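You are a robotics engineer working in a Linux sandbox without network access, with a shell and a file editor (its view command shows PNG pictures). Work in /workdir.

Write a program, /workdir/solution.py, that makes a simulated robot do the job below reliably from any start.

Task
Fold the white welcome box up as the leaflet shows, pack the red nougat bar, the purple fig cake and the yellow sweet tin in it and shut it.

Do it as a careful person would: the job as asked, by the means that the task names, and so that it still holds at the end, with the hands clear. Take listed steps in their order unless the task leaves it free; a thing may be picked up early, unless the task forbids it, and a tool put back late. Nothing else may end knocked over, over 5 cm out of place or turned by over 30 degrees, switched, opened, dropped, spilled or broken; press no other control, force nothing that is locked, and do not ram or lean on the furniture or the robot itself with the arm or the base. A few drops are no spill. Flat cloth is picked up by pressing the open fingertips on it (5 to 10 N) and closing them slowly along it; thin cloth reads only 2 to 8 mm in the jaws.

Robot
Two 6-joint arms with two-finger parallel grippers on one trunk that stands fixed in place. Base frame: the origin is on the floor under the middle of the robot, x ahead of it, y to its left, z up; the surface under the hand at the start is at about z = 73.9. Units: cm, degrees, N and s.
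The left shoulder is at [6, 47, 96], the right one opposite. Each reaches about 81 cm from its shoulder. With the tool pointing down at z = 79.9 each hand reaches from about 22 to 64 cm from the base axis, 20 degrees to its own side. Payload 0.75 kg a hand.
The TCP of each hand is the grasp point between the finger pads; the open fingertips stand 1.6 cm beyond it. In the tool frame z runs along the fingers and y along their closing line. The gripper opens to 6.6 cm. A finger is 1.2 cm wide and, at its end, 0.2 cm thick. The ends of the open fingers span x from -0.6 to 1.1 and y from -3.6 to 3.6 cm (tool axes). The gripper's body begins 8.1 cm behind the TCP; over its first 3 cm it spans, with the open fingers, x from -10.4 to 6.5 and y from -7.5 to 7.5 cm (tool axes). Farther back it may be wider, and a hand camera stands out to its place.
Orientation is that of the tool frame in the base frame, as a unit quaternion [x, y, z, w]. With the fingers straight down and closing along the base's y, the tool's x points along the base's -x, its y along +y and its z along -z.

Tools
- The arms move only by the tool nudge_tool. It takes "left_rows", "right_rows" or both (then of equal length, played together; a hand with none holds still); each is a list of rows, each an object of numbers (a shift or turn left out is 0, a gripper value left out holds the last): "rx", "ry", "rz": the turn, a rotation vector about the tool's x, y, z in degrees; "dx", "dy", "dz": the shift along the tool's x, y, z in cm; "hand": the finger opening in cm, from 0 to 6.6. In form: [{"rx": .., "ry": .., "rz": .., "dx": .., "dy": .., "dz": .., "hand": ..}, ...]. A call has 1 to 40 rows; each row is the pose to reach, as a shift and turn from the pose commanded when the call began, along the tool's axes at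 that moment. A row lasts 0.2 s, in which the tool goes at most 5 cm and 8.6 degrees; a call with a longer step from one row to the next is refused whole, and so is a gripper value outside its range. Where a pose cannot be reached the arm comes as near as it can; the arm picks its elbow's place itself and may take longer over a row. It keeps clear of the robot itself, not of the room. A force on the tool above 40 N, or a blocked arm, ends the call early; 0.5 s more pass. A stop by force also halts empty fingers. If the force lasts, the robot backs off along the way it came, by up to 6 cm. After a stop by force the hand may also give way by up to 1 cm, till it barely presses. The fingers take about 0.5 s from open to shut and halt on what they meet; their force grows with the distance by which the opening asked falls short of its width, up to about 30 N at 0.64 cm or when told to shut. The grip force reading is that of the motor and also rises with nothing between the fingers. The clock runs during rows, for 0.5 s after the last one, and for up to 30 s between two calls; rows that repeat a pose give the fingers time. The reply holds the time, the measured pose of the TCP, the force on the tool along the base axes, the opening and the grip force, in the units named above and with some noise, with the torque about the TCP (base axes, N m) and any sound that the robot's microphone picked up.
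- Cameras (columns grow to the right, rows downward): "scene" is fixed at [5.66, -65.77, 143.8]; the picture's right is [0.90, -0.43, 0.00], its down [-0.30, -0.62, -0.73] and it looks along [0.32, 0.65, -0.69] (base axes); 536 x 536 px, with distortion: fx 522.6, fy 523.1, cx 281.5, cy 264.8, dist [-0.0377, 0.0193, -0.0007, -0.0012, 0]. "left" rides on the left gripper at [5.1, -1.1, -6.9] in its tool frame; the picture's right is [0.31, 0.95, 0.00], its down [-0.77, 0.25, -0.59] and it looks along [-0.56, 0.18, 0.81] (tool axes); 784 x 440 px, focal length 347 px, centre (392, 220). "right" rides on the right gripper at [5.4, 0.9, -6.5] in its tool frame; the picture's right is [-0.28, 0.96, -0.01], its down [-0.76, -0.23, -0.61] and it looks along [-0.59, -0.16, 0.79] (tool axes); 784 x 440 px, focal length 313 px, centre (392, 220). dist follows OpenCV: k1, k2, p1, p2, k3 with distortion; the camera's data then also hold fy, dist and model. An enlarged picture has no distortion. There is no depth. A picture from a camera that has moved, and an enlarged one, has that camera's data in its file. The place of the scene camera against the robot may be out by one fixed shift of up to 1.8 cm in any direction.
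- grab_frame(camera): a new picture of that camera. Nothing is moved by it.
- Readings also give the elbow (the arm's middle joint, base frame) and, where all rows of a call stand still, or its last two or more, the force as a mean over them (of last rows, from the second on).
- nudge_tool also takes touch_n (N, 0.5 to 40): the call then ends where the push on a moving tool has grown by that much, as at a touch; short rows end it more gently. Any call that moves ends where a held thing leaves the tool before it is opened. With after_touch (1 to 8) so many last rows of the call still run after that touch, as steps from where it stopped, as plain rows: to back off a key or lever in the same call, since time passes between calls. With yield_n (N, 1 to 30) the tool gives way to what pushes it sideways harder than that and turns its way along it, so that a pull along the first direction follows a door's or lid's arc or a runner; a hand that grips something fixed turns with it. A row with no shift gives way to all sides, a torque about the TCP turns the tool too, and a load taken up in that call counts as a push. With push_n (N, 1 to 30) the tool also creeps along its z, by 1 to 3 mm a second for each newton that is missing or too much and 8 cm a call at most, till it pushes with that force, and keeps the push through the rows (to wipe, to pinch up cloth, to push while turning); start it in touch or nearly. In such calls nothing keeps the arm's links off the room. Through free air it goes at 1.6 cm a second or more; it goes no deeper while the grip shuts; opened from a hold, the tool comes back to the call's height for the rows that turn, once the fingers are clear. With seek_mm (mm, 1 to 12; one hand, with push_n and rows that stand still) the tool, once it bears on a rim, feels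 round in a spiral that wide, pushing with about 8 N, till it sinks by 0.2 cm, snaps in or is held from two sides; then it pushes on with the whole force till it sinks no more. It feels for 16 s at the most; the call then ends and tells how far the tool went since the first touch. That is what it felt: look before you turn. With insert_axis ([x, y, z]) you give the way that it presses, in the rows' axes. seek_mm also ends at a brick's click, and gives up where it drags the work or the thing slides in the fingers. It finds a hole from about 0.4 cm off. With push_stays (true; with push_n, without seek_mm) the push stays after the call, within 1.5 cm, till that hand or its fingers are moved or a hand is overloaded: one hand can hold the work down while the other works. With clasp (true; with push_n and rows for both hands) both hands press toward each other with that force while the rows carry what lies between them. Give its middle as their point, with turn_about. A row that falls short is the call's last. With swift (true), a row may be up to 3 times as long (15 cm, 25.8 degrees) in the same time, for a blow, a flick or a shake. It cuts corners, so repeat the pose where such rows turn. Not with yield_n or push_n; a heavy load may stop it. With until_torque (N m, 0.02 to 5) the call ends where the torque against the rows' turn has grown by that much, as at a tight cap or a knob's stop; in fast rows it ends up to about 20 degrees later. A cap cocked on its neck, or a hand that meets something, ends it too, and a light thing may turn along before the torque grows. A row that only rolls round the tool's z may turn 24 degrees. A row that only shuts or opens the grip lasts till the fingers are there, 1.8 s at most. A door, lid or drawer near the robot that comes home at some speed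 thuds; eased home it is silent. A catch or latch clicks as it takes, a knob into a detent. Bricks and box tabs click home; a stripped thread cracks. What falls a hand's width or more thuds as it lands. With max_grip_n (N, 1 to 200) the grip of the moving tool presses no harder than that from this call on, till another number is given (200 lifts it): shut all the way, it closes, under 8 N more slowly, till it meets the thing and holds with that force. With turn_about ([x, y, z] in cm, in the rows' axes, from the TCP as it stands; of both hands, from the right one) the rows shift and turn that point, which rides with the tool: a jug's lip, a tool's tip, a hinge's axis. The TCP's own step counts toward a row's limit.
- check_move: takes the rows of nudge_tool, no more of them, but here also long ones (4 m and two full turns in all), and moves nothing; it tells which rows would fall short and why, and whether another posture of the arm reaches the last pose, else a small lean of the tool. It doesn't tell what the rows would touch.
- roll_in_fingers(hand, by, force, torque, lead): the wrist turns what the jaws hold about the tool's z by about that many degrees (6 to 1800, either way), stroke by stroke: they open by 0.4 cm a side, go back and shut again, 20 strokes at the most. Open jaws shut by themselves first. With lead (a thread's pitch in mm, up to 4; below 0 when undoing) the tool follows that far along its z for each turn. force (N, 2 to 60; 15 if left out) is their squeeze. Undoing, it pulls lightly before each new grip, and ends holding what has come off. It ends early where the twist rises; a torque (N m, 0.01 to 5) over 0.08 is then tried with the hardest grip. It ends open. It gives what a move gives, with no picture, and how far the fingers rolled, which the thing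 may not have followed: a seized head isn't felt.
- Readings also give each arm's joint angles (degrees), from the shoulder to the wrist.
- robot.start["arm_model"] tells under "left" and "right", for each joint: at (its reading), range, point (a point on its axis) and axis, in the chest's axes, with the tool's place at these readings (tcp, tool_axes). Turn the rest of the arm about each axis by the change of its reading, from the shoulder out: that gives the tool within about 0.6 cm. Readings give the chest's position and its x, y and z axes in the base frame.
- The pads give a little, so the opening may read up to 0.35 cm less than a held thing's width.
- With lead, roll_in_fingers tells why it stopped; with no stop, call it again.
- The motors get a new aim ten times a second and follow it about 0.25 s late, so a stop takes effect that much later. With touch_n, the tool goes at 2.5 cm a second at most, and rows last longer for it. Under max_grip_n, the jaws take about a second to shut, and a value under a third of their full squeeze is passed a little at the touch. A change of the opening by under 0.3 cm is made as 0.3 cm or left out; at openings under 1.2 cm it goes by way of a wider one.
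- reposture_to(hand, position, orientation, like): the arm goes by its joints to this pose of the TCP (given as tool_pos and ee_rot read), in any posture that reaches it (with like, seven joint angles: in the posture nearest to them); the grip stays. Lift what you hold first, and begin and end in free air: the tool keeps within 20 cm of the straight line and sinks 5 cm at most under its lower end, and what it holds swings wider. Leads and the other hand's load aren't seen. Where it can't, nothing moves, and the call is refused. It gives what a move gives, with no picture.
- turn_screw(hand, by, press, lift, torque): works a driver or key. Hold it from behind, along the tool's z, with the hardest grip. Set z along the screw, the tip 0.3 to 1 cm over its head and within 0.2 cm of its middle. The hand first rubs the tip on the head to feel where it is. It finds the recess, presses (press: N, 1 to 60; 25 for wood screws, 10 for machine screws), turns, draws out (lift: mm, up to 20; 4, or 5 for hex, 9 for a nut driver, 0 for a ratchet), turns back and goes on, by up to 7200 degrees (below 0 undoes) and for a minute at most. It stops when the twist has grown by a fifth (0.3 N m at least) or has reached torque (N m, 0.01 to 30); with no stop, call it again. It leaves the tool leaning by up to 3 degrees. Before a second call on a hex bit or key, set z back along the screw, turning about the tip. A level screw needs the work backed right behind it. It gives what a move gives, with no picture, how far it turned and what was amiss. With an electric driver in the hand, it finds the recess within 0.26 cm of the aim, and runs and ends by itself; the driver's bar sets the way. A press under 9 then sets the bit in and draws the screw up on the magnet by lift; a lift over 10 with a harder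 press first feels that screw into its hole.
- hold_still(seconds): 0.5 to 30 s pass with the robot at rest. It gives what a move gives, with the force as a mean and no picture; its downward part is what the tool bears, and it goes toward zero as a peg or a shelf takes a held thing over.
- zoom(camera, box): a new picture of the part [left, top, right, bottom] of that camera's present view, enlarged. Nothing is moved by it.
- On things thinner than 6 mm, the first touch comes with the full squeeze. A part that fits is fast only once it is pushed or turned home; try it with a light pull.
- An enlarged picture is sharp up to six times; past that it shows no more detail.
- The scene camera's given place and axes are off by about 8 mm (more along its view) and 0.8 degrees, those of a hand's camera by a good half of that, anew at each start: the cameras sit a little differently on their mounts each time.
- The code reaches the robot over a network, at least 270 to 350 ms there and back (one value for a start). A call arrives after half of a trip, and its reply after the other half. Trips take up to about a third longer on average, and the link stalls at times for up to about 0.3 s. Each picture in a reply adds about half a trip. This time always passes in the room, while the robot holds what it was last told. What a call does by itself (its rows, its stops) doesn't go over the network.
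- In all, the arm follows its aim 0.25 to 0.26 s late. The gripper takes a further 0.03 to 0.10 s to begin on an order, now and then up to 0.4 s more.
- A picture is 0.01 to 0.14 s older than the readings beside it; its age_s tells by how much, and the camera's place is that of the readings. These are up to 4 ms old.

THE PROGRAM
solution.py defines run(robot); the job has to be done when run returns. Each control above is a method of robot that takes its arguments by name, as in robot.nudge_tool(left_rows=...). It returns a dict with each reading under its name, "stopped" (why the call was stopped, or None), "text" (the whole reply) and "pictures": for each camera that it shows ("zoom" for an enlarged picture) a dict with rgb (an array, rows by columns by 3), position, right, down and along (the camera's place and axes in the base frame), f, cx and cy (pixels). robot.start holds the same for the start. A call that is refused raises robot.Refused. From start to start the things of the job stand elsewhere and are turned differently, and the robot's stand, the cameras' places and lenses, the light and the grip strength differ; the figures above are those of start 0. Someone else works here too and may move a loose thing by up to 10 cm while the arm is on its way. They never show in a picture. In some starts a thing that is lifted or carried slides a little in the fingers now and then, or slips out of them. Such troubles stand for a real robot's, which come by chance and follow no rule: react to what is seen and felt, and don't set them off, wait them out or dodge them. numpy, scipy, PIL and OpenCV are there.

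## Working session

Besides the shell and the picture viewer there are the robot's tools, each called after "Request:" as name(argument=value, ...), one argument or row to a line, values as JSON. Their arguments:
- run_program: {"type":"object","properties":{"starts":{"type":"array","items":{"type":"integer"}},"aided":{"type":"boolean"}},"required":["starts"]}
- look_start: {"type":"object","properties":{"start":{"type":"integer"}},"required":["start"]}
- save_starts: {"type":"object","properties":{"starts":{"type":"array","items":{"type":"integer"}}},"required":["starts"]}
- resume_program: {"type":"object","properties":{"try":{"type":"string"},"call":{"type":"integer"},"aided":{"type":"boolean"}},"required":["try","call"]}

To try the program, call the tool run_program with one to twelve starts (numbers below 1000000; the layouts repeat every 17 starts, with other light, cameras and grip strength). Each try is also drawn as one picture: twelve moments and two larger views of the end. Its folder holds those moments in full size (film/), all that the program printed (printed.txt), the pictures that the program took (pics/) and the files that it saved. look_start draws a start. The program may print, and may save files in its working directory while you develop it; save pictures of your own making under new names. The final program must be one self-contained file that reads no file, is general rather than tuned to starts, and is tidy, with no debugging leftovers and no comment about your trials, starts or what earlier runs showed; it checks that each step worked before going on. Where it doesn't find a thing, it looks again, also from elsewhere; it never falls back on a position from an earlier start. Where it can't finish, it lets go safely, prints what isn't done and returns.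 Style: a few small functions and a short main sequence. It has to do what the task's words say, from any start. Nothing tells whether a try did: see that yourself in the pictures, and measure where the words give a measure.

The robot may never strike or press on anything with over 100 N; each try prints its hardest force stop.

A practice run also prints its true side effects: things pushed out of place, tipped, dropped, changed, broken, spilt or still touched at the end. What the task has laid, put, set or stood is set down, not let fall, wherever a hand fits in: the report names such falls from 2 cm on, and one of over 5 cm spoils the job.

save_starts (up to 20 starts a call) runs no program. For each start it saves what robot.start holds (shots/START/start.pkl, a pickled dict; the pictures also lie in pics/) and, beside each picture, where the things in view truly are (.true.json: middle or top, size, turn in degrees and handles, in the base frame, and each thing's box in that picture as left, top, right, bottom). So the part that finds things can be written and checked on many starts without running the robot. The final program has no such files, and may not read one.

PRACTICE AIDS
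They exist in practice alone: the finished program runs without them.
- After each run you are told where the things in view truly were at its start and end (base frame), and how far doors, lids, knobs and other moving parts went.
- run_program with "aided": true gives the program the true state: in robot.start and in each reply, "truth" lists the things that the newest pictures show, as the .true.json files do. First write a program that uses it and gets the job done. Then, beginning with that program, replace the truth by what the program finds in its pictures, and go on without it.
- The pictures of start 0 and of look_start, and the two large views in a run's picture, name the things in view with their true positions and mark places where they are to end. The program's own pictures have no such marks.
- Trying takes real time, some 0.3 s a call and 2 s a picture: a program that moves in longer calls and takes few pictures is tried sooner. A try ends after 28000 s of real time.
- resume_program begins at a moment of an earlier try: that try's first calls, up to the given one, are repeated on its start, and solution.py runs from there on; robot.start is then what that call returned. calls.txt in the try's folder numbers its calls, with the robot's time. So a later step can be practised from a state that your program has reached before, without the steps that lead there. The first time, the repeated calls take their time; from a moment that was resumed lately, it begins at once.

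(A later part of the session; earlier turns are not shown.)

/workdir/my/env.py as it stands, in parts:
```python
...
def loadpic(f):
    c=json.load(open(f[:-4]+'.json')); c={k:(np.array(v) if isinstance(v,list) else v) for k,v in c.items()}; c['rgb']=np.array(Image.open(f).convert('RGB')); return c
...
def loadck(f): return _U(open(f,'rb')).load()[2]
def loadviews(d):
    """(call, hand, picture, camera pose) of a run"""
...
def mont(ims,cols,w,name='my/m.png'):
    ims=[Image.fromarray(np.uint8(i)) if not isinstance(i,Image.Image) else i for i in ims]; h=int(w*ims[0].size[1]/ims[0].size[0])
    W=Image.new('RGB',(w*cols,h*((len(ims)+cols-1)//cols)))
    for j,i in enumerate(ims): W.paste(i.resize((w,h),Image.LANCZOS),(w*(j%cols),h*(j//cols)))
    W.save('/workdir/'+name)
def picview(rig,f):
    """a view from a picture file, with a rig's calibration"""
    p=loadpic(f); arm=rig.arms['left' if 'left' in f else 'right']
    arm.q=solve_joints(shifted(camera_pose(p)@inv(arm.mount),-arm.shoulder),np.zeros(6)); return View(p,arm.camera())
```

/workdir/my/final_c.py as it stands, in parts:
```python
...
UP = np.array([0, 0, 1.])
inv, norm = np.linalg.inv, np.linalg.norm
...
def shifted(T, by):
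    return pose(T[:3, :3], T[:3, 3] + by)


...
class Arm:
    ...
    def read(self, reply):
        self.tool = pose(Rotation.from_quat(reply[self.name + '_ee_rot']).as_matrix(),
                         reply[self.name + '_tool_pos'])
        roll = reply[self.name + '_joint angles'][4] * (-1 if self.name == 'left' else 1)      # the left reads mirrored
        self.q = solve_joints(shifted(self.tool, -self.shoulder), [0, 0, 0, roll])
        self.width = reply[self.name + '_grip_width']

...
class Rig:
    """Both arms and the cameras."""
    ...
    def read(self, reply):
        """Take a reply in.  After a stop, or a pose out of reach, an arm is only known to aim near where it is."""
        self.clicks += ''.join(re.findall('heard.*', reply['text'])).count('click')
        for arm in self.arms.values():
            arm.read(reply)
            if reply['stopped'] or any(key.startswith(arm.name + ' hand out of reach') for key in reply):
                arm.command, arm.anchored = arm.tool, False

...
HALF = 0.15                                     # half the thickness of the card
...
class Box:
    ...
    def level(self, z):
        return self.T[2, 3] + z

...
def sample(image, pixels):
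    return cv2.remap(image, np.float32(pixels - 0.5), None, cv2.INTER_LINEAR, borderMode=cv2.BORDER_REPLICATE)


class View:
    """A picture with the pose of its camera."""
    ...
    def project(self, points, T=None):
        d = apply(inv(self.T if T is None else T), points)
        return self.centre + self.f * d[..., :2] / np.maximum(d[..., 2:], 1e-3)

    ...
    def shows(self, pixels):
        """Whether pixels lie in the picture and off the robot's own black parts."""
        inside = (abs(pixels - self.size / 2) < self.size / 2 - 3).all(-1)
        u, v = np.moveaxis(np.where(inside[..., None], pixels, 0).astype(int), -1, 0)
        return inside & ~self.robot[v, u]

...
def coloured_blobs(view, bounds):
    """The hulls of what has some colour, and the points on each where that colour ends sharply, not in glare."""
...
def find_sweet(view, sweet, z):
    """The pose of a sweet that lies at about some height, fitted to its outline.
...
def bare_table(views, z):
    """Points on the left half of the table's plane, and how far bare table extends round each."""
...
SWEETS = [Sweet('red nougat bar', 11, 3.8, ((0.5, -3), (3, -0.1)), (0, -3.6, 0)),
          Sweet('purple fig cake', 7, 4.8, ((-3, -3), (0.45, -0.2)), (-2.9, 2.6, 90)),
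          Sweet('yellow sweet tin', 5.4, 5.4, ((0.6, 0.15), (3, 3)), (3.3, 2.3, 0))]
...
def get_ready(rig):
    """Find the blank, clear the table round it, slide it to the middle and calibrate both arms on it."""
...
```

View /workdir/my/m.png

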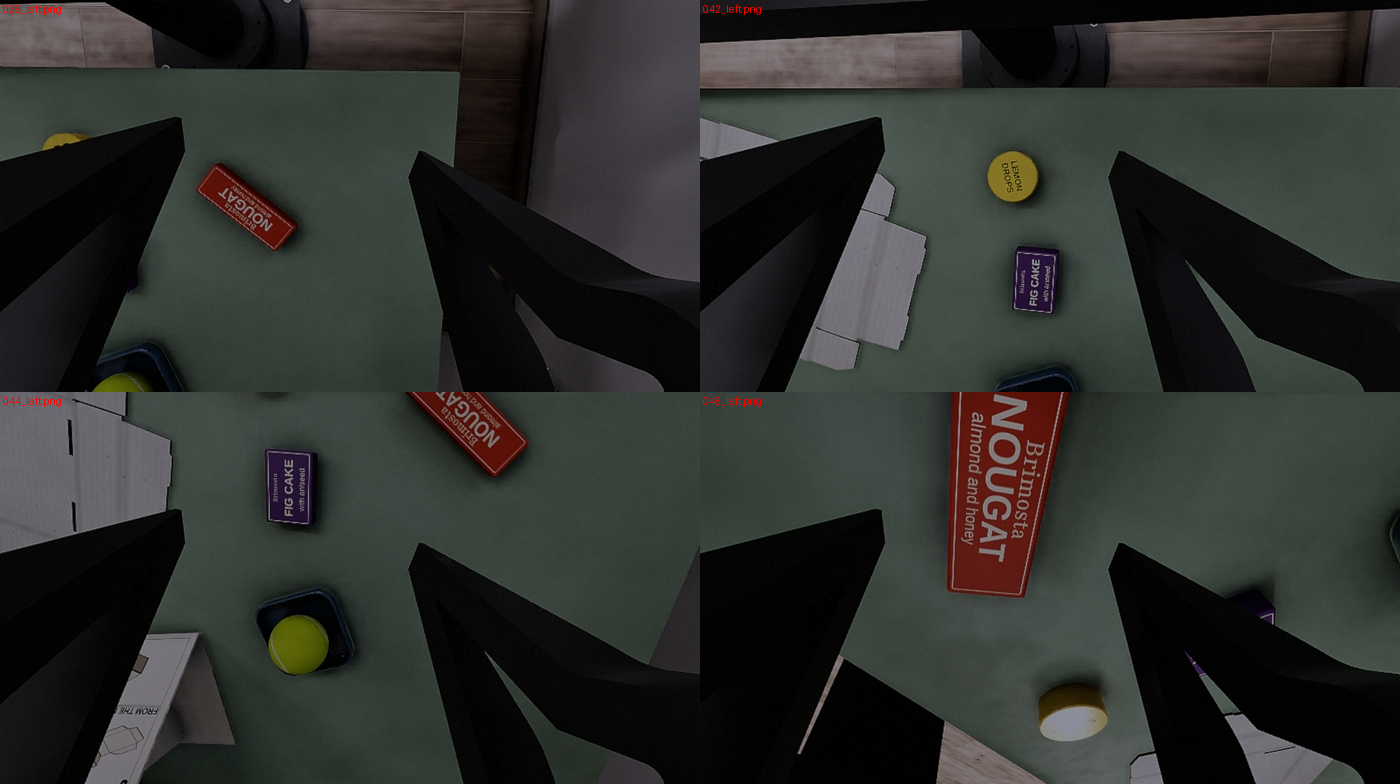

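View /workdir/my/m2.png

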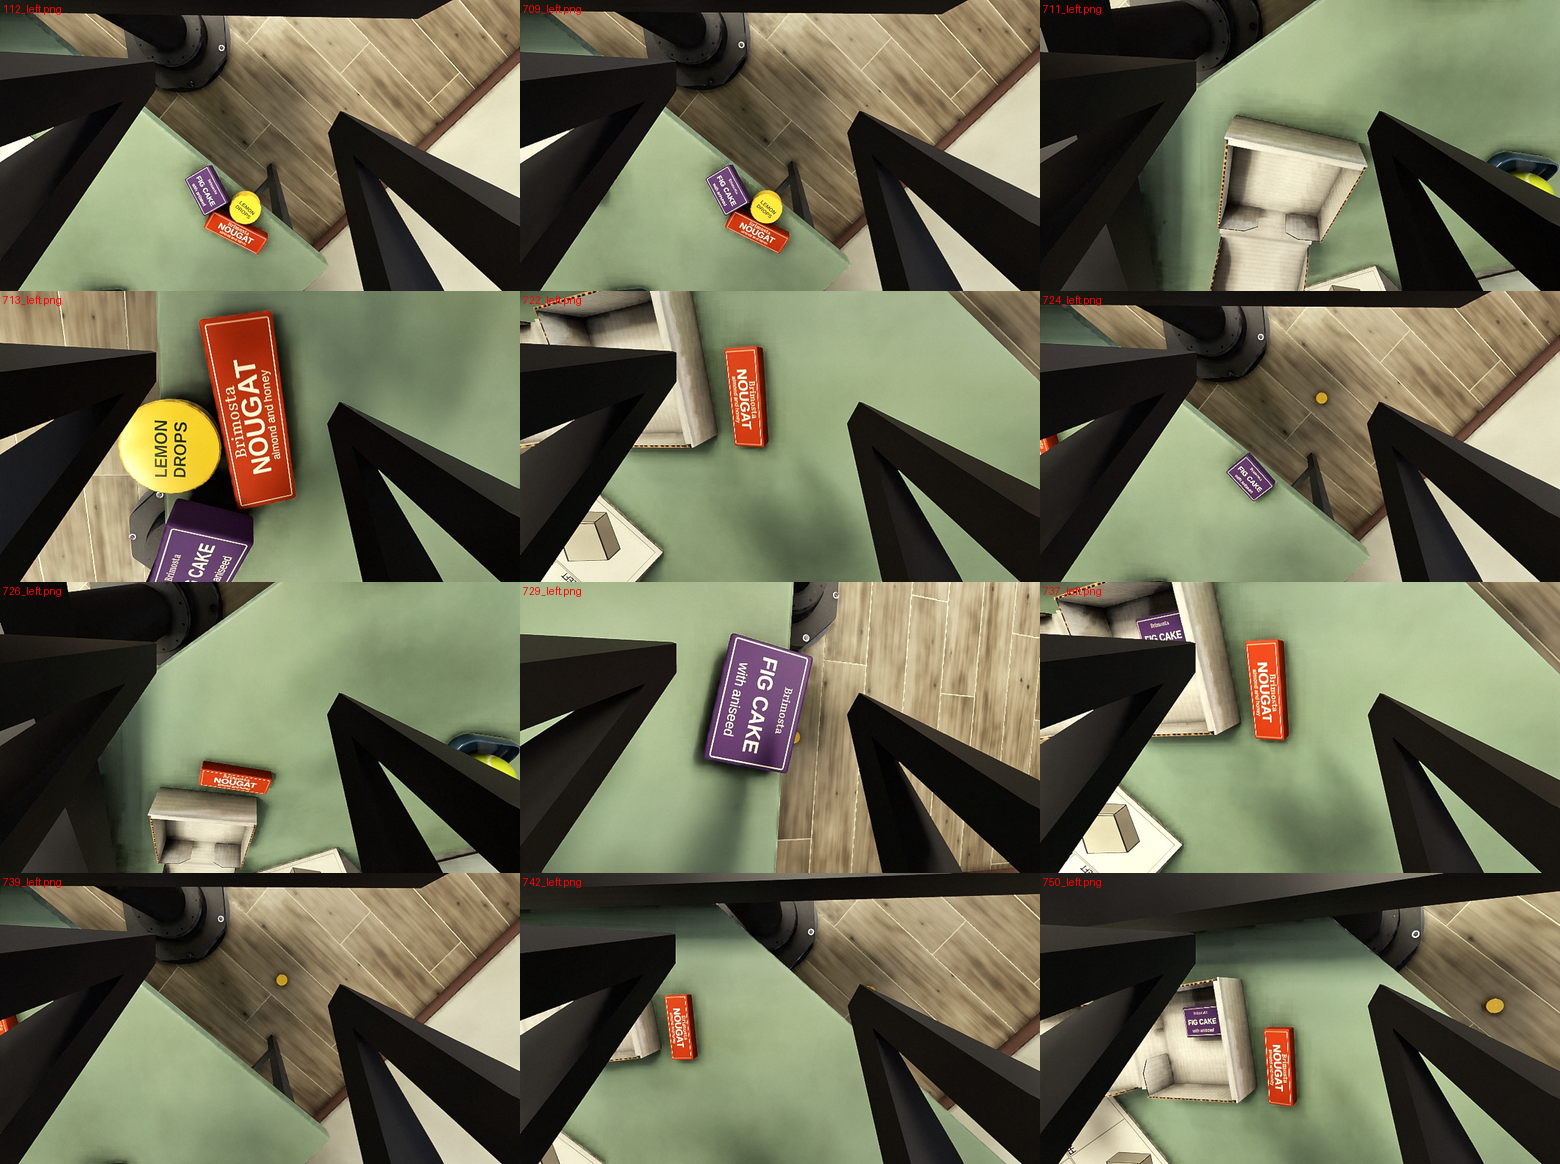

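```bash
cd /workdir && cat my/rp.py; grep -n "def " src/d_see.py src/e_track.py; sed -n '/^def find_sweet/,$p' src/d_see.py src/e_track.py | head -120
```

```text
"""rp.py RUNDIR START LASTPIC : rebuild (rig, box) of an unaided try from its pictures -> RUNDIR/ck_re.pkl"""
import sys,os,inspect
exec(open('/workdir/my/env.py').read())
DRY=True; d,start,last=sys.argv[1:4]
S=pickle.load(open(f'shots/{start}/start.pkl','rb'))
files=[f for f in sorted(_g.glob(f'/workdir/{d}/pics/*.png')) if '/000_' not in f and int(f.split('/')[-1][:3])<=int(last)]
class Done(BaseException): pass
class R:
    start=S; Refused=KeyError
    def grab_frame(s,camera):
        f=files.pop(0); assert camera in f,(f,camera); return {'pictures':{camera:loadpic(f)}}
def send(rig,rows,options={}):
    if not files: raise Done(next(f.frame.f_locals['box'] for f in inspect.stack() if isinstance(f.frame.f_locals.get('box'),Box)))
    rig.reply=S
    for h in rows:
        a=rig.arms[h]; a.q=a.goal; a.grip=rows[h][-1][1]; a.width=max(a.grip,.2)
        sw=[f.frame.f_locals['sweet'] for f in inspect.stack() if f.function=='move_sweet']
        if sw: a.width=max(a.width,sw[0].width)
Rig.send=send; Rig.anchor=lambda *a:None; keep=lambda *a:None; SPY.truth=None; SPY.n=0; SPY.t=0; SPY.scene=S['pictures']['scene']
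seen=lambda box,share,loose:print('see',round(share,2),box.T[:3,3],{n:round(box.folds[n]) for n in loose})
log=lambda *a:None if str(a[0])[0]=='~' else print(*a)
rig=Rig(R())
try:
    box=get_ready(rig)
    for _,f in STEPS: f(rig,box)
except Done as e:
    rig.robot=SPY; os.chdir(d); rig.reply=None
    for a in rig.arms.values(): a.tip[2]+=.12
    checkpoint('re',(rig,e.args[0]))
src/d_see.py:3:def camera_pose(picture):
src/d_see.py:8:def sample(image, pixels):
src/d_see.py:15:    def __init__(self, picture, T):
src/d_see.py:26:    def project(self, points, T=None):
src/d_see.py:30:    def on_plane(self, pixels, z):
src/d_see.py:34:    def shows(self, pixels):
src/d_see.py:40:    def edge_pixels(self, frames, which, T=None):
src/d_see.py:48:    def find_edges(self, pixels, normals, reach):
src/d_see.py:59:    def edge_maps(self, blur):
src/d_see.py:68:    def edge_match(self, maps, pixels, normals):
src/d_see.py:73:    def silhouette(self, frames, without=()):
src/d_see.py:82:    def card_map(self, silhouette):
src/d_see.py:93:def fit_edges(views, model, x, spread, reaches=(12, 9, 7, 5, 4, 3, 2, 1.5, 1.5)):
src/d_see.py:120:def find_blank(view, z):
src/d_see.py:141:def camera_over_blank(view, box):
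src/e_track.py:1:def find_fingertips(view, brightest, arm):
src/e_track.py:18:def family(names):
src/e_track.py:27:def search_place(box, views, loose, shift, turn, blur):
src/e_track.py:43:def choose_folds(box, views, groups, loose):
src/e_track.py:49:    def score(folds):
src/e_track.py:60:def fit_box(box, views, loose):
src/e_track.py:64:    def state(x):
src/e_track.py:67:    def model(x):
src/e_track.py:78:def angles(name, low, high):
src/e_track.py:82:def track(box, views, groups, doubtful):
src/e_track.py:103:def hulls_in(mask):
src/e_track.py:110:def coloured_blobs(view, bounds):
src/e_track.py:127:def find_sweet(view, sweet, z):
src/e_track.py:131:    def outline(x):
src/e_track.py:136:    def misfit(x, rim):
src/e_track.py:154:def bare_table(views, z):
def find_sweet(view, sweet, z):
    """The pose of a sweet that lies at about some height, fitted to its outline.

    None unless it shows well, or fairly well where it is expected."""
    def outline(x):
        pixels = view.project(apply(pose(rot(z=x[3]), x[:3]), sweet.corners))
        pixels = pixels[cv2.convexHull(np.float32(pixels), returnPoints=False)[:, 0]]
        return pixels, np.roll(pixels, -1, 0) - pixels

    def misfit(x, rim):
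        corners, sides = outline(x)
        normals = sides[:, ::-1] * [1, -1] / norm(sides, axis=1)[:, None]
        return np.r_[np.sum((rim[:, None] - corners) * normals, 2).max(1), (x[2] - z) * 25]

    for hull, rim in coloured_blobs(view, sweet.colour):
        middle, (a, b), turn = cv2.minAreaRect(np.float32(view.on_plane(hull, z + 1.5)[:, :2]))
        fit = least_squares(misfit, [*middle, z, turn + 90 * (b > a)], loss='soft_l1', args=(rim,))
        miss = np.percentile(abs(fit.fun), 85) * norm(fit.x[:3] - view.T[:3, 3]) / view.f
        shown = 2 * len(rim) / norm(outline(fit.x)[1], axis=1).sum()
        log('~  sweet', sweet.name, fit.x - [0, 0, z, 0], round(miss, 2), round(shown, 2))  # DEV
        T = pose(rot(z=fit.x[3]), fit.x[:3])
        leeway = 1.5 if sweet.at is not None and sweet.distance(T) < 2.2 else 1
        if miss < 0.35 * leeway and shown > 0.6 / leeway and abs(fit.x[2] - z) < 1.2 * leeway:
            return T
    return None


def bare_table(views, z):
    """Points on the left half of the table's plane, and how far bare table extends round each."""
    grid = np.stack([*np.mgrid[15:70:0.5, 0:65:0.5], np.full((110, 130), z)], -1)
    middle, bare = norm(grid[..., :2] - [42, 25], axis=2) < 13, np.zeros(grid.shape[:2], bool)
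    for view in views:
        pixels = view.project(grid)
        shown = view.shows(pixels)
        colour = sample(cv2.blur(view.tint, (3, 3)), pixels)
        if (shown & middle).any():
            bare |= shown & (abs(colour - np.median(colour[shown & middle], 0)) < [0.15, 0.045]).all(2)
    bare = cv2.medianBlur(np.uint8(np.pad(bare[1:-1, 1:-1], 1)), 3)
    return grid, cv2.distanceTransform(bare, cv2.DIST_L2, 5) / 2
```

```bash
cd /workdir && grep -h MOVED runs/088_*/log.txt runs/07[78]_*/log.txt | cut -c1-140; grep -H '~grip' runs/088_*/log.txt runs/07[478]_*/log.txt | grep -v ' 0 0 0 0 0$' | sed 's/runs.//; s/.log.txt//' | cut -c1-100 | head -40; cat my/env.py
```

```text
   !! MOVED box leaflet 211 [58.9, -24.4, 88.2] 216 [59.2, -24.4, 88.2]
   !! MOVED box leaflet 217 [59.2, -24.4, 88.2] 222 [59.6, -24.6, 88.2]
088_start206:~grip red nougat bar 12 0 0 0 0
088_start310:~grip red nougat bar 12 0 0 0 0
088_start320:~grip red nougat bar 12 0 0 0 0
088_start321:~grip purple fig cake 0 0 -24 0.9 0
088_start321:~grip purple fig cake 0 0 -24 0 0
088_start321:~grip red nougat bar -12 0 0 0 0.3
088_start322:~grip red nougat bar 35 0 12 0 0
088_start323:~grip purple fig cake 12 0 0 0 0
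088_start323:~grip red nougat bar 12 0 0 0 0
088_start325:~grip red nougat bar 12 0 0 0 0
088_start326:~grip red nougat bar 35 0 -12 0 0
088_start326:~grip red nougat bar 12 0 0 0 0
088_start329:~grip red nougat bar 24 10 0 0 0
088_start329:~grip red nougat bar 12 0 0 0 0
088_start330:~grip red nougat bar 12 0 0 0 0
088_start331:~grip red nougat bar 12 0 0 0 0
074_start103:~grip red nougat bar 0 0 0 0.0 0
074_start103:~grip purple fig cake 0 0 0 0.0 0
074_start103:~grip yellow sweet tin 0 0 0 0.0 0
074_start103:~grip yellow sweet tin 0 0 0 0.0 0
074_start103:~grip red nougat bar 12 0 0 0.0 0
074_start103:~grip purple fig cake 0 0 0 0.0 0
074_start103:~grip yellow sweet tin 0 0 0 0.0 0
074_start104:~grip red nougat bar 0 0 0 0.0 0
074_start104:~grip purple fig cake 0 0 0 0.0 0
074_start104:~grip yellow sweet tin 0 0 0 0.0 0
074_start105:~grip red nougat bar 35 0 -12 0.0 0
074_start105:~grip purple fig cake 0 0 0 0.0 0
074_start105:~grip yellow sweet tin 0 0 0 0.0 0
074_start105:~grip red nougat bar 12 0 0 0.0 0
074_start105:~grip purple fig cake 0 0 0 0.0 0
074_start105:~grip yellow sweet tin 0 0 0 0.0 0
074_start107:~grip red nougat bar 0 0 0 -2.1 0
074_start107:~grip purple fig cake 0 0 0 0.0 0
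074_start107:~grip yellow sweet tin 0 0 0 0.0 0
074_start107:~grip red nougat bar 12 0 0 0.0 0
074_start107:~grip purple fig cake 0 0 0 0.0 0
074_start107:~grip yellow sweet tin 0 0 0 0.0 0
074_start108:~grip red nougat bar 0 0 0 0.0 0
074_start108:~grip purple fig cake 0 0 0 0.0 0
import glob as _g
exec(compile(''.join(open(f).read() for f in sorted(_g.glob('/workdir/src/*.py')))+open('/workdir/my/dev.py').read(),'/workdir/solution.py','exec'))
log=print
import json
from PIL import Image
def loadpic(f):
    c=json.load(open(f[:-4]+'.json')); c={k:(np.array(v) if isinstance(v,list) else v) for k,v in c.items()}; c['rgb']=np.array(Image.open(f).convert('RGB')); return c
class _S: pass
SPY=_S()
def loadck(f): return _U(open(f,'rb')).load()[2]
def loadviews(d):
    """(call, hand, picture, camera pose) of a run"""
    pics={}
    for f in sorted(_g.glob(d+'/pics/*.json')):
        c=json.load(open(f)); pics.setdefault(tuple(np.round(c['position'],2)),[]).append(f[:-5]+'.png')
    for k in pics: pics[k]=[f for f in pics[k] if '/000_' not in f]
    out=[]
    for l in open(d+'/views.txt'):
        w=l.split(); v=np.array(w[2:],float); fs=pics.get(tuple(np.round(v[1:4],2)))
        if fs: out.append((int(w[0]),w[1],fs.pop(0),np.r_[v[4:].reshape(3,4),[[0,0,0,1]]]))
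    return out
def mont(ims,cols,w,name='my/m.png'):
    ims=[Image.fromarray(np.uint8(i)) if not isinstance(i,Image.Image) else i for i in ims]; h=int(w*ims[0].size[1]/ims[0].size[0])
    W=Image.new('RGB',(w*cols,h*((len(ims)+cols-1)//cols)))
    for j,i in enumerate(ims): W.paste(i.resize((w,h),Image.LANCZOS),(w*(j%cols),h*(j//cols)))
    W.save('/workdir/'+name)
def picview(rig,f):
    """a view from a picture file, with a rig's calibration"""
    p=loadpic(f); arm=rig.arms['left' if 'left' in f else 'right']
    arm.q=solve_joints(shifted(camera_pose(p)@inv(arm.mount),-arm.shoulder),np.zeros(6)); return View(p,arm.camera())
```

Request:
save_starts(
  starts=[401,409],
)

```text
shots/401: start.pkl, pics/000_scene.true.json, pics/000_right.true.json, pics/000_left.true.json
shots/409: start.pkl, pics/000_scene.true.json, pics/000_right.true.json, pics/000_left.true.json
```

```bash
cd /workdir && sed -n 103,126p src/e_track.py; sed -n 1,40p src/d_see.py; for d in runs/07[3-8]_* runs/088_*; do [ -f $d/ck_0.pkl ] && [ -f $d/views.txt ] && echo -n "$(( ${d##*start} % 17 )):${d#runs/} "; done; echo; ls my/*.py | tr '\n' ' '
```

```text
def hulls_in(mask):
    """The convex hulls of the larger blobs in a mask, largest first."""
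    mask = cv2.morphologyEx(cv2.medianBlur(np.uint8(mask), 3), cv2.MORPH_CLOSE, np.ones((7, 7)))
    hulls = [cv2.convexHull(c)[:, 0] for c in cv2.findContours(mask, cv2.RETR_EXTERNAL, cv2.CHAIN_APPROX_SIMPLE)[0]]
    return sorted((h for h in hulls if cv2.contourArea(h) > 300), key=cv2.contourArea, reverse=True)


def coloured_blobs(view, bounds):
    """The hulls of what has some colour, and the points on each where that colour ends sharply, not in glare."""
    seeds, lit = cv2.inRange(view.tint, *bounds) > 0, np.minimum(view.rgb.max(2) / 40, 1)
    for rough in hulls_in(seeds)[:3]:
        away = cv2.distanceTransform(cv2.fillConvexPoly(np.ones(seeds.shape, np.uint8), rough, 0), cv2.DIST_L2, 3)
        inside, around = seeds & (away == 0), (abs(away - 12) < 3) & ~view.robot
        if not (inside.any() and around.any()):
            continue
        ground = np.median(view.tint[around], 0)
        contrast = np.median(view.tint[inside], 0) - ground
        level = (view.tint - ground) @ contrast / (contrast @ contrast + 1e-6) * lit
        step = cv2.morphologyEx(cv2.medianBlur(level, 5), cv2.MORPH_GRADIENT, np.ones((7, 7)))
        for hull in hulls_in((away < 9) & (level > 0.3))[:1]:
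            rim = np.concatenate([np.linspace(a, b, round(norm(b - a) / 2), False) for a, b in zip(hull, np.roll(hull, -1, 0))])
            yield hull, rim[view.shows(rim) & (sample(step, rim[None] + 0.5)[0] > 0.28)] + 0.5


# ---------------------------------------------------------------- seeing

def camera_pose(picture):
    U, _, V = np.linalg.svd(np.c_[picture['right'], picture['down'], picture['along']])
    return pose(U @ V, picture['position'])


def sample(image, pixels):
    return cv2.remap(image, np.float32(pixels - 0.5), None, cv2.INTER_LINEAR, borderMode=cv2.BORDER_REPLICATE)


class View:
    """A picture with the pose of its camera."""

    def __init__(self, picture, T):
        self.T, self.f, self.centre = T, picture['f'], np.array([picture['cx'], picture['cy']])
        self.rgb = cv2.GaussianBlur(np.float32(picture['rgb']), (0, 0), 0.7)
        self.size = np.array(self.rgb.shape[1::-1])
        r, g, b = np.moveaxis(np.log(self.rgb + 25), 2, 0)
        self.green = g - (r + b) / 2
        self.tint = np.dstack([r - b, self.green])
        self.white = (r + b) / 2 - np.clip(self.green, -0.15, 0.3)
        black = np.uint8((self.rgb.max(2) < 60) & (abs(self.green + 0.03) < 0.12))
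        self.robot = cv2.dilate(cv2.morphologyEx(black, cv2.MORPH_OPEN, np.ones((15, 15))), np.ones((7, 7))) > 0

    def project(self, points, T=None):
        d = apply(inv(self.T if T is None else T), points)
        return self.centre + self.f * d[..., :2] / np.maximum(d[..., 2:], 1e-3)

    def on_plane(self, pixels, z):
        rays = np.c_[(pixels - self.centre) / self.f, np.ones(len(pixels))] @ self.T[:3, :3].T
        return self.T[:3, 3] + rays * ((z - self.T[2, 3]) / np.minimum(rays[:, 2:], -0.05))

    def shows(self, pixels):
        """Whether pixels lie in the picture and off the robot's own black parts."""
        inside = (abs(pixels - self.size / 2) < self.size / 2 - 3).all(-1)
        u, v = np.moveaxis(np.where(inside[..., None], pixels, 0).astype(int), -1, 0)
        return inside & ~self.robot[v, u]

    def edge_pixels(self, frames, which, T=None):
0:073_start0 11:073_start11 12:073_start12 13:073_start13 14:073_start14 15:073_start15 16:073_start16 6:073_start6 1:074_start103 2:074_start104 3:074_start105 5:074_start107 6:074_start108 7:074_start109 8:074_start110 9:074_start111 10:074_start112 11:074_start113 13:074_start115 14:074_start116 2:075_start104 6:075_start108 8:075_start110 9:075_start111 0:075_start119 1:075_start120 3:075_start122 4:075_start123 11:075_start130 12:075_start131 15:075_start134 16:075_start135 2:077_start206 3:077_start207 4:077_start208 0:078_start204 8:078_start212 9:078_start213 10:078_start214 11:078_start215 12:078_start216 13:078_start217 14:078_start218 15:078_start219 16:078_start220 0:078_start221 3:078_start224 2:088_start206 4:088_start310 14:088_start320 15:088_start321 16:088_start322 0:088_start323 1:088_start324 2:088_start325 3:088_start326 6:088_start329 7:088_start330 8:088_start331 
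my/build.py my/calan.py my/calan2.py my/calan3.py my/calfit.py my/comp.py my/dev.py my/dev_last.py my/dry.py my/e1.py my/e2.py my/e3.py my/e4.py my/e5.py my/e6.py my/e7.py my/e8.py my/eh.py my/env.py my/es.py my/f_fold_088.py my/final_a.py my/final_b.py my/final_c.py my/fs.py my/lastp.py my/lay.py my/lib0.py my/mont.py my/old_overfold.py my/rect.py my/rp.py my/s3.py my/sil.py my/sv.py my/swb.py my/swev.py my/t1.py my/t2.py my/t3.py my/t4.py my/tev.py my/tiles.py my/tip.py my/tov.py my/trk.py my/v.py my/vis.py my/vis0.py 
```

```bash
cd /workdir && cat > my/sv2.py <<'E'
"""sv2.py RUNDIR START: calibrated left views of an unaided try (first survey only) -> RUNDIR/left.pkl"""
import sys
exec(open('/workdir/my/env.py').read())
DRY=True; d,start=sys.argv[1:3]
S=pickle.load(open(f'shots/{start}/start.pkl','rb'))
files=[f for f in sorted(_g.glob(f'/workdir/{d}/pics/*.png')) if '/000_' not in f]
class R:
    start=S; Refused=KeyError
    def grab_frame(s,camera):
        f=files.pop(0); assert camera in f,(f,camera); return {'pictures':{camera:loadpic(f)}}
def send(rig,rows,options={}):
    for h in rows: a=rig.arms[h]; a.q=a.goal
Rig.send=send; Rig.anchor=lambda *a:None; keep=lambda *a:None; log=lambda *a:None
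rig=Rig(R())
class Done(BaseException): pass
def clear_table(rig,z): raise Done(z)
try: get_ready(rig)
except Done as e: z=e.args[0]
out=[(f,picview(rig,f).T) for f in files if 'left' in f]
pickle.dump((z,out),open(d+'/left.pkl','wb')); print(z,len(out))
E
python3 my/sv2.py runs/091_start401 401 & python3 my/sv2.py runs/091_start409 409; wait
cat > my/bt.py <<'E'
exec(open('/workdir/my/env.py').read())
log=lambda *a:None
R={0:'088_start323',1:'088_start324',2:'088_start325',3:'088_start326',4:'088_start310',5:'074_start107',6:'088_start329',7:'088_start330',8:'088_start331',9:'078_start213',10:'078_start214',11:'078_start215',12:'078_start216',13:'078_start217',14:'088_start320',15:'088_start321',16:'088_start322'}
data={}
for k,d in R.items():
    d='runs/'+d; z=loadck(d+'/ck_0.pkl')[1].level(-HALF)
    V=[(f,T) for n,h,f,T in loadviews(d) if h=='left']
    i=next(i for i,(f,T) in enumerate(V) if norm(T[:2,3]-[30,38])<1.5)
    data[k]=(z,V[i:i+3])
for s in (401,409):
    z,V=pickle.load(open(f'runs/091_start{s}/left.pkl','rb')); data[s]=(z,V[:3])
pickle.dump(data,open('my/lookouts.pkl','wb'))
E
python3 my/bt.py; cat > my/bt2.py <<'E'
exec(open('/workdir/my/env.py').read())
log=lambda *a:None
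data=pickle.load(open('my/lookouts.pkl','rb')); ims=[]
for k,(z,V) in data.items():
    views=[View(loadpic(f),T) for f,T in V]; grid,room=bare_table(views,z)
    im=np.zeros(grid.shape)
    for v in views:
        p=v.project(grid); s=v.shows(p); im[s]=sample(v.rgb,p)[s]
    im=cv2.resize(im,None,None,2.3,2.3); r=cv2.resize(room,None,None,2.3,2.3)
    for lev,c in ((0.3,(255,0,255)),(5,(0,255,255))): cv2.drawContours(im,cv2.findContours(np.uint8(r>lev),cv2.RETR_LIST,cv2.CHAIN_APPROX_NONE)[0],-1,c,1)
    cv2.line(im,(115,0),(115,300),(255,255,255)); cv2.line(im,(0,161),(300,161),(255,255,255)); cv2.putText(im,str(k),(240,20),0,.7,(255,255,0),2)
    ims.append(im)
mont(ims,5,299)
E
python3 my/bt2.py
```

```text
73.60289787081486 40
73.789314189806 64
```

View /workdir/my/m.png

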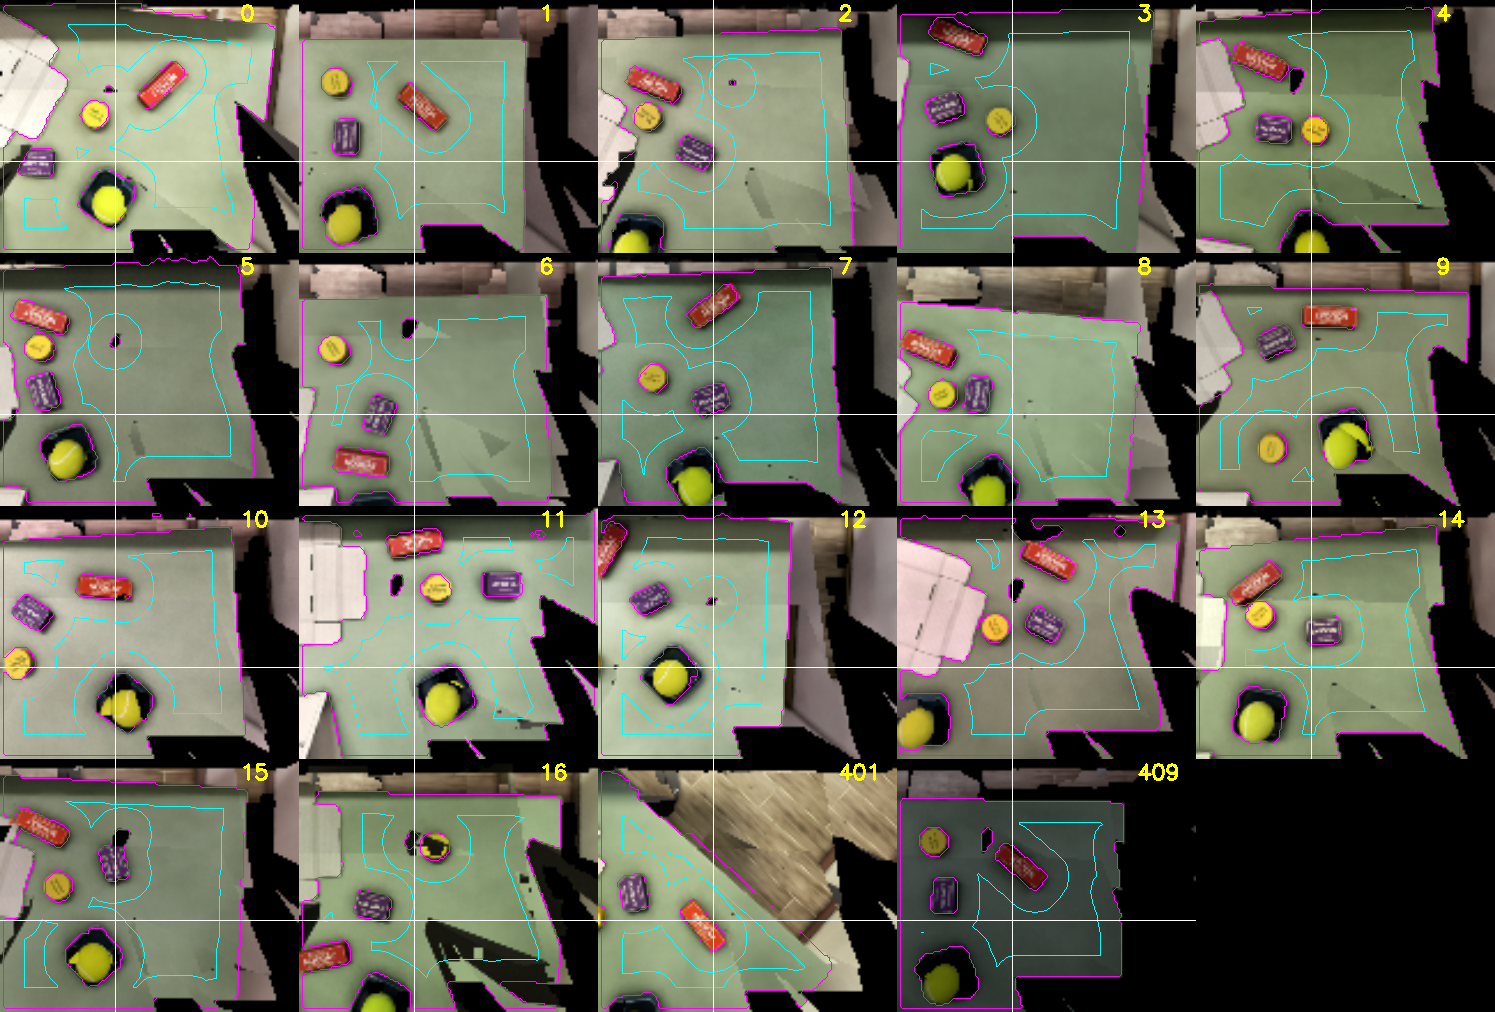

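Request:
save_starts(
  starts=[500,501,502,503,504,505,506,507,508,509,510,511,512,513,514,515,516,520,537,554],
)

```text
shots/500: start.pkl, pics/000_scene.true.json, pics/000_right.true.json, pics/000_left.true.json
shots/501: start.pkl, pics/000_scene.true.json, pics/000_right.true.json, pics/000_left.true.json
shots/502: start.pkl, pics/000_scene.true.json, pics/000_right.true.json, pics/000_left.true.json
shots/503: start.pkl, pics/000_scene.true.json, pics/000_right.true.json, pics/000_left.true.json
shots/504: start.pkl, pics/000_scene.true.json, pics/000_right.true.json, pics/000_left.true.json
shots/505: start.pkl, pics/000_scene.true.json, pics/000_right.true.json, pics/000_left.true.json
shots/506: start.pkl, pics/000_scene.true.json, pics/000_right.true.json, pics/000_left.true.json
shots/507: start.pkl, pics/000_scene.true.json, pics/000_right.true.json, pics/000_left.true.json
shots/508: start.pkl, pics/000_scene.true.json, pics/000_right.true.json, pics/000_left.true.json
shots/509: start.pkl, pics/000_scene.true.json, pics/000_right.true.json, pics/000_left.true.json
shots/510: start.pkl, pics/000_scene.true.json, pics/000_right.true.json, pics/000_left.true.json
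shots/511: start.pkl, pics/000_scene.true.json, pics/000_right.true.json, pics/000_left.true.json
shots/512: start.pkl, pics/000_scene.true.json, pics/000_right.true.json, pics/000_left.true.json
shots/513: start.pkl, pics/000_scene.true.json, pics/000_right.true.json, pics/000_left.true.json
shots/514: start.pkl, pics/000_scene.true.json, pics/000_right.true.json, pics/000_left.true.json
shots/515: start.pkl, pics/000_scene.true.json, pics/000_right.true.json, pics/000_left.true.json
shots/516: start.pkl, pics/000_scene.true.json, pics/000_right.true.json, pics/000_left.true.json
shots/520: start.pkl, pics/000_scene.true.json, pics/000_right.true.json, pics/000_left.true.json
shots/537: start.pkl, pics/000_scene.true.json, pics/000_right.true.json, pics/000_left.true.json
shots/554: start.pkl, pics/000_scene.true.json, pics/000_right.true.json, pics/000_left.true.json
```

```bash
cd /workdir; ls shots | tr '\n' ' '; cat my/lay.py; python3 -c "
import json
d=json.load(open('shots/401/pics/000_scene.true.json'))
d=d if isinstance(d,list) else d.get('things',d)
print([x['name'] for x in d if 'welcome box ' not in x['name']]); print(d[0])"
```

```text
0 1 10 11 12 13 14 15 16 17 18 19 2 20 21 22 23 24 25 26 27 28 29 3 30 31 310 32 33 37 4 401 409 45 46 5 500 501 502 503 504 505 506 507 508 509 510 511 512 513 514 515 516 520 537 554 6 7 8 9 import json,glob,sys,os
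for s in sorted(map(int,os.listdir('/workdir/shots')),key=lambda s:(s%17,s)):
    t={}
    for f in glob.glob(f'/workdir/shots/{s}/pics/*.true.json'):
        for x in json.load(open(f))['things']: t[x['name']]=x
    o=f'{s:2d} '
    for n,x in sorted(t.items(),key=lambda k:k[0][::-1]):
        if not n.startswith('white welcome box '): o+=f"{n.split()[-1]}({x['centre'][0]:.0f},{x['centre'][1]:.0f},{x['yaw']:.0f}) "
        if 'dish' in n or 'leaf' in n: sz=globals().setdefault('S',{}).setdefault(n,set()).add(tuple(x['size']))
    if s>=17: print(o)
print(S)
['white welcome box', 'red nougat bar', 'purple fig cake', 'yellow sweet tin', 'tennis ball', 'blue trinket dish']
{'name': 'white welcome box', 'centre': [30.9, -18.3, 74.0], 'size': [16.3, 17.3, 0.3], 'yaw': 141.0, 'tilt': 0, 'foot_top_z': [73.8, 74.1], 'box': [172, 172, 265, 246]}
```

```bash
cd /workdir && cat > my/lay.py <<'E'
import json,glob,sys,os
L=[]
for s in sorted(map(int,os.listdir('/workdir/shots'))):
    t={}
    for f in glob.glob(f'/workdir/shots/{s}/pics/*.true.json'):
        for x in json.load(open(f))['things']: t[x['name']]=x
    b=t['white welcome box']
    o=''.join(f"{n.split()[-1]}({x['centre'][0]:.0f},{x['centre'][1]:.0f},{x['yaw']%360-180:.0f}) " for n,x in sorted(t.items(),key=lambda k:k[0][::-1]) if not n.startswith('white welcome box ') and 'ball' not in n)
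    for l in L:
        if abs(l[0]['centre'][0]-b['centre'][0])+abs(l[0]['centre'][1]-b['centre'][1])<1 and abs((l[0]['yaw']-b['yaw']+180)%360-180)<3: l[2].append(s); l[1]=max(l[1],o,key=len); break
    else: L.append([b,o,[s]])
for b,o,s in L[int(sys.argv[1]):]: print(s[:2],len(s),o)
E
python3 my/lay.py 0
```

```text
[0, 17] 3 cake(50,8,87) dish(57,23,145) tin(40,20,-120) leaflet(64,-22,82) box(29,-6,-29) 
[1, 18] 4 cake(44,10,-5) dish(61,10,108) tin(32,8,-170) bar(38,26,49) box(41,-24,-18) 
[2, 19] 3 cake(48,22,-114) tin(40,11,-129) bar(33,12,69) box(43,-12,-25) 
[3, 20] 4 cake(38,10,-71) tin(40,22,-148) bar(22,13,-113) leaflet(59,-30,87) box(31,-18,-10) 
[4, 21] 4 cake(43,16,-98) dish(66,24,59) tin(43,25,66) bar(28,14,67) box(37,-11,19) 
[5, 22] 3 cake(44,10,-163) dish(57,15,20) tin(35,9,69) bar(28,9,72) box(44,-16,7) 
[6] 1 cake(44,22,160) tin(30,12,-148) bar(54,18,-99) box(42,-13,-13) 
[7] 1 cake(46,24,-71) dish(63,21,116) tin(42,12,-102) bar(27,25,126) box(35,-17,22) 
[8, 25] 3 cake(45,18,-8) tin(45,11,116) bar(35,8,-112) box(42,-15,-34) 
[9, 26] 3 cake(34,17,116) dish(53,32,104) tin(56,17,-15) bar(28,28,88) box(38,-11,27) 
[10, 27] 4 cake(37,7,-124) dish(56,27,52) tin(47,4,-65) bar(31,22,-96) box(47,-20,6) 
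[11, 28] 4 cake(32,43,89) dish(55,32,118) tin(33,30,-87) box(32,-6,0) 
[12] 1 cake(34,12,-63) dish(50,16,43) tin(48,-2,108) bar(24,2,-30) leaflet(64,-42,96) box(32,-22,19) 
[13, 30] 3 cake(41,32,-118) tin(41,22,29) bar(27,33,63) box(36,-1,-18) 
[14, 31] 3 cake(41,28,96) dish(59,14,79) tin(38,14,132) bar(31,13,126) box(41,-13,-3) 
[15, 32] 3 cake(38,25,-163) dish(57,21,131) tin(43,13,26) bar(30,10,63) box(38,-13,-15) 
[16, 33] 3 cake(46,16,-103) dish(66,17,153) tin(33,29,137) bar(57,5,-78) box(32,-11,1) 
[23, 516] 2 cake(39,17,160) tin(25,7,-148) bar(49,13,-99) leaflet(66,-13,94) box(37,-18,-13) 
[24] 1 cake(52,20,-71) dish(68,16,116) tin(47,8,-102) bar(32,20,126) box(40,-22,22) 
[29, 46] 3 cake(39,16,-63) tin(53,3,108) bar(29,7,-30) box(38,-18,19) 
[401, 554] 2 cake(43,8,-169) tin(49,-1,-110) bar(50,23,-141) leaflet(54,-41,41) box(31,-18,-39) 
[500] 1 cake(51,30,-71) tin(47,18,-102) bar(31,30,126) box(40,-12,22) 
[520] 1 cake(27,6,-124) tin(37,4,-65) bar(21,22,-96) box(37,-21,6) 
```

```bash
cd /workdir && cat > my/t1.py <<'E'
exec(open('/workdir/my/env.py').read())
z,V=pickle.load(open('runs/091_start409/left.pkl','rb')); ims=[]
s=SWEETS[0]
for f,T in V[:4]:
    v=View(loadpic(f),T); print(f); T=find_sweet(v,s,z)
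    if T is not None: s.at=shifted(T,(z-T[2,3])*UP)
    im=np.clip(v.rgb*1.8,0,255); im[v.robot,2]+=90
    for hull,rim in coloured_blobs(v,s.colour):
        cv2.polylines(im,[hull],True,(255,255,255))
        for p in rim: cv2.circle(im,(int(p[0]),int(p[1])),2,(0,255,255),-1)
    ims.append(np.clip(im,0,255))
mont(ims[2:],2,700)
print(v.rgb[100,390:430:5],v.green[100,390:430:5],v.rgb[300,100],v.rgb[300,600],v.green[300,100],v.green[300,600])
E
python3 my/t1.py
```

```text
/workdir/runs/091_start409/pics/039_left.png
~  sweet red nougat bar [38.24 26.76 -0.39 49.76] 0.06 0.98
/workdir/runs/091_start409/pics/042_left.png
/workdir/runs/091_start409/pics/044_left.png
~  sweet red nougat bar [38.02 26.45 -0.17 49.51] 0.05 0.63
/workdir/runs/091_start409/pics/048_left.png
~  sweet red nougat bar [37.89 26.38 -0.43 49.48] 0.01 0.39
[[64.28  9.17  3.81]
 [33.14 38.8  34.44]
 [36.45 42.01 37.34]
 [44.2  49.84 44.83]
 [46.91 53.93 47.82]
 [47.09 54.06 47.97]
 [47.63 54.03 48.57]
 [47.96 55.67 48.96]] [-0.4   0.08  0.08  0.07  0.09  0.09  0.08  0.09] [1.42 2.4  1.86] [2.14 2.11 1.56] 0.028208733 0.009951115
```

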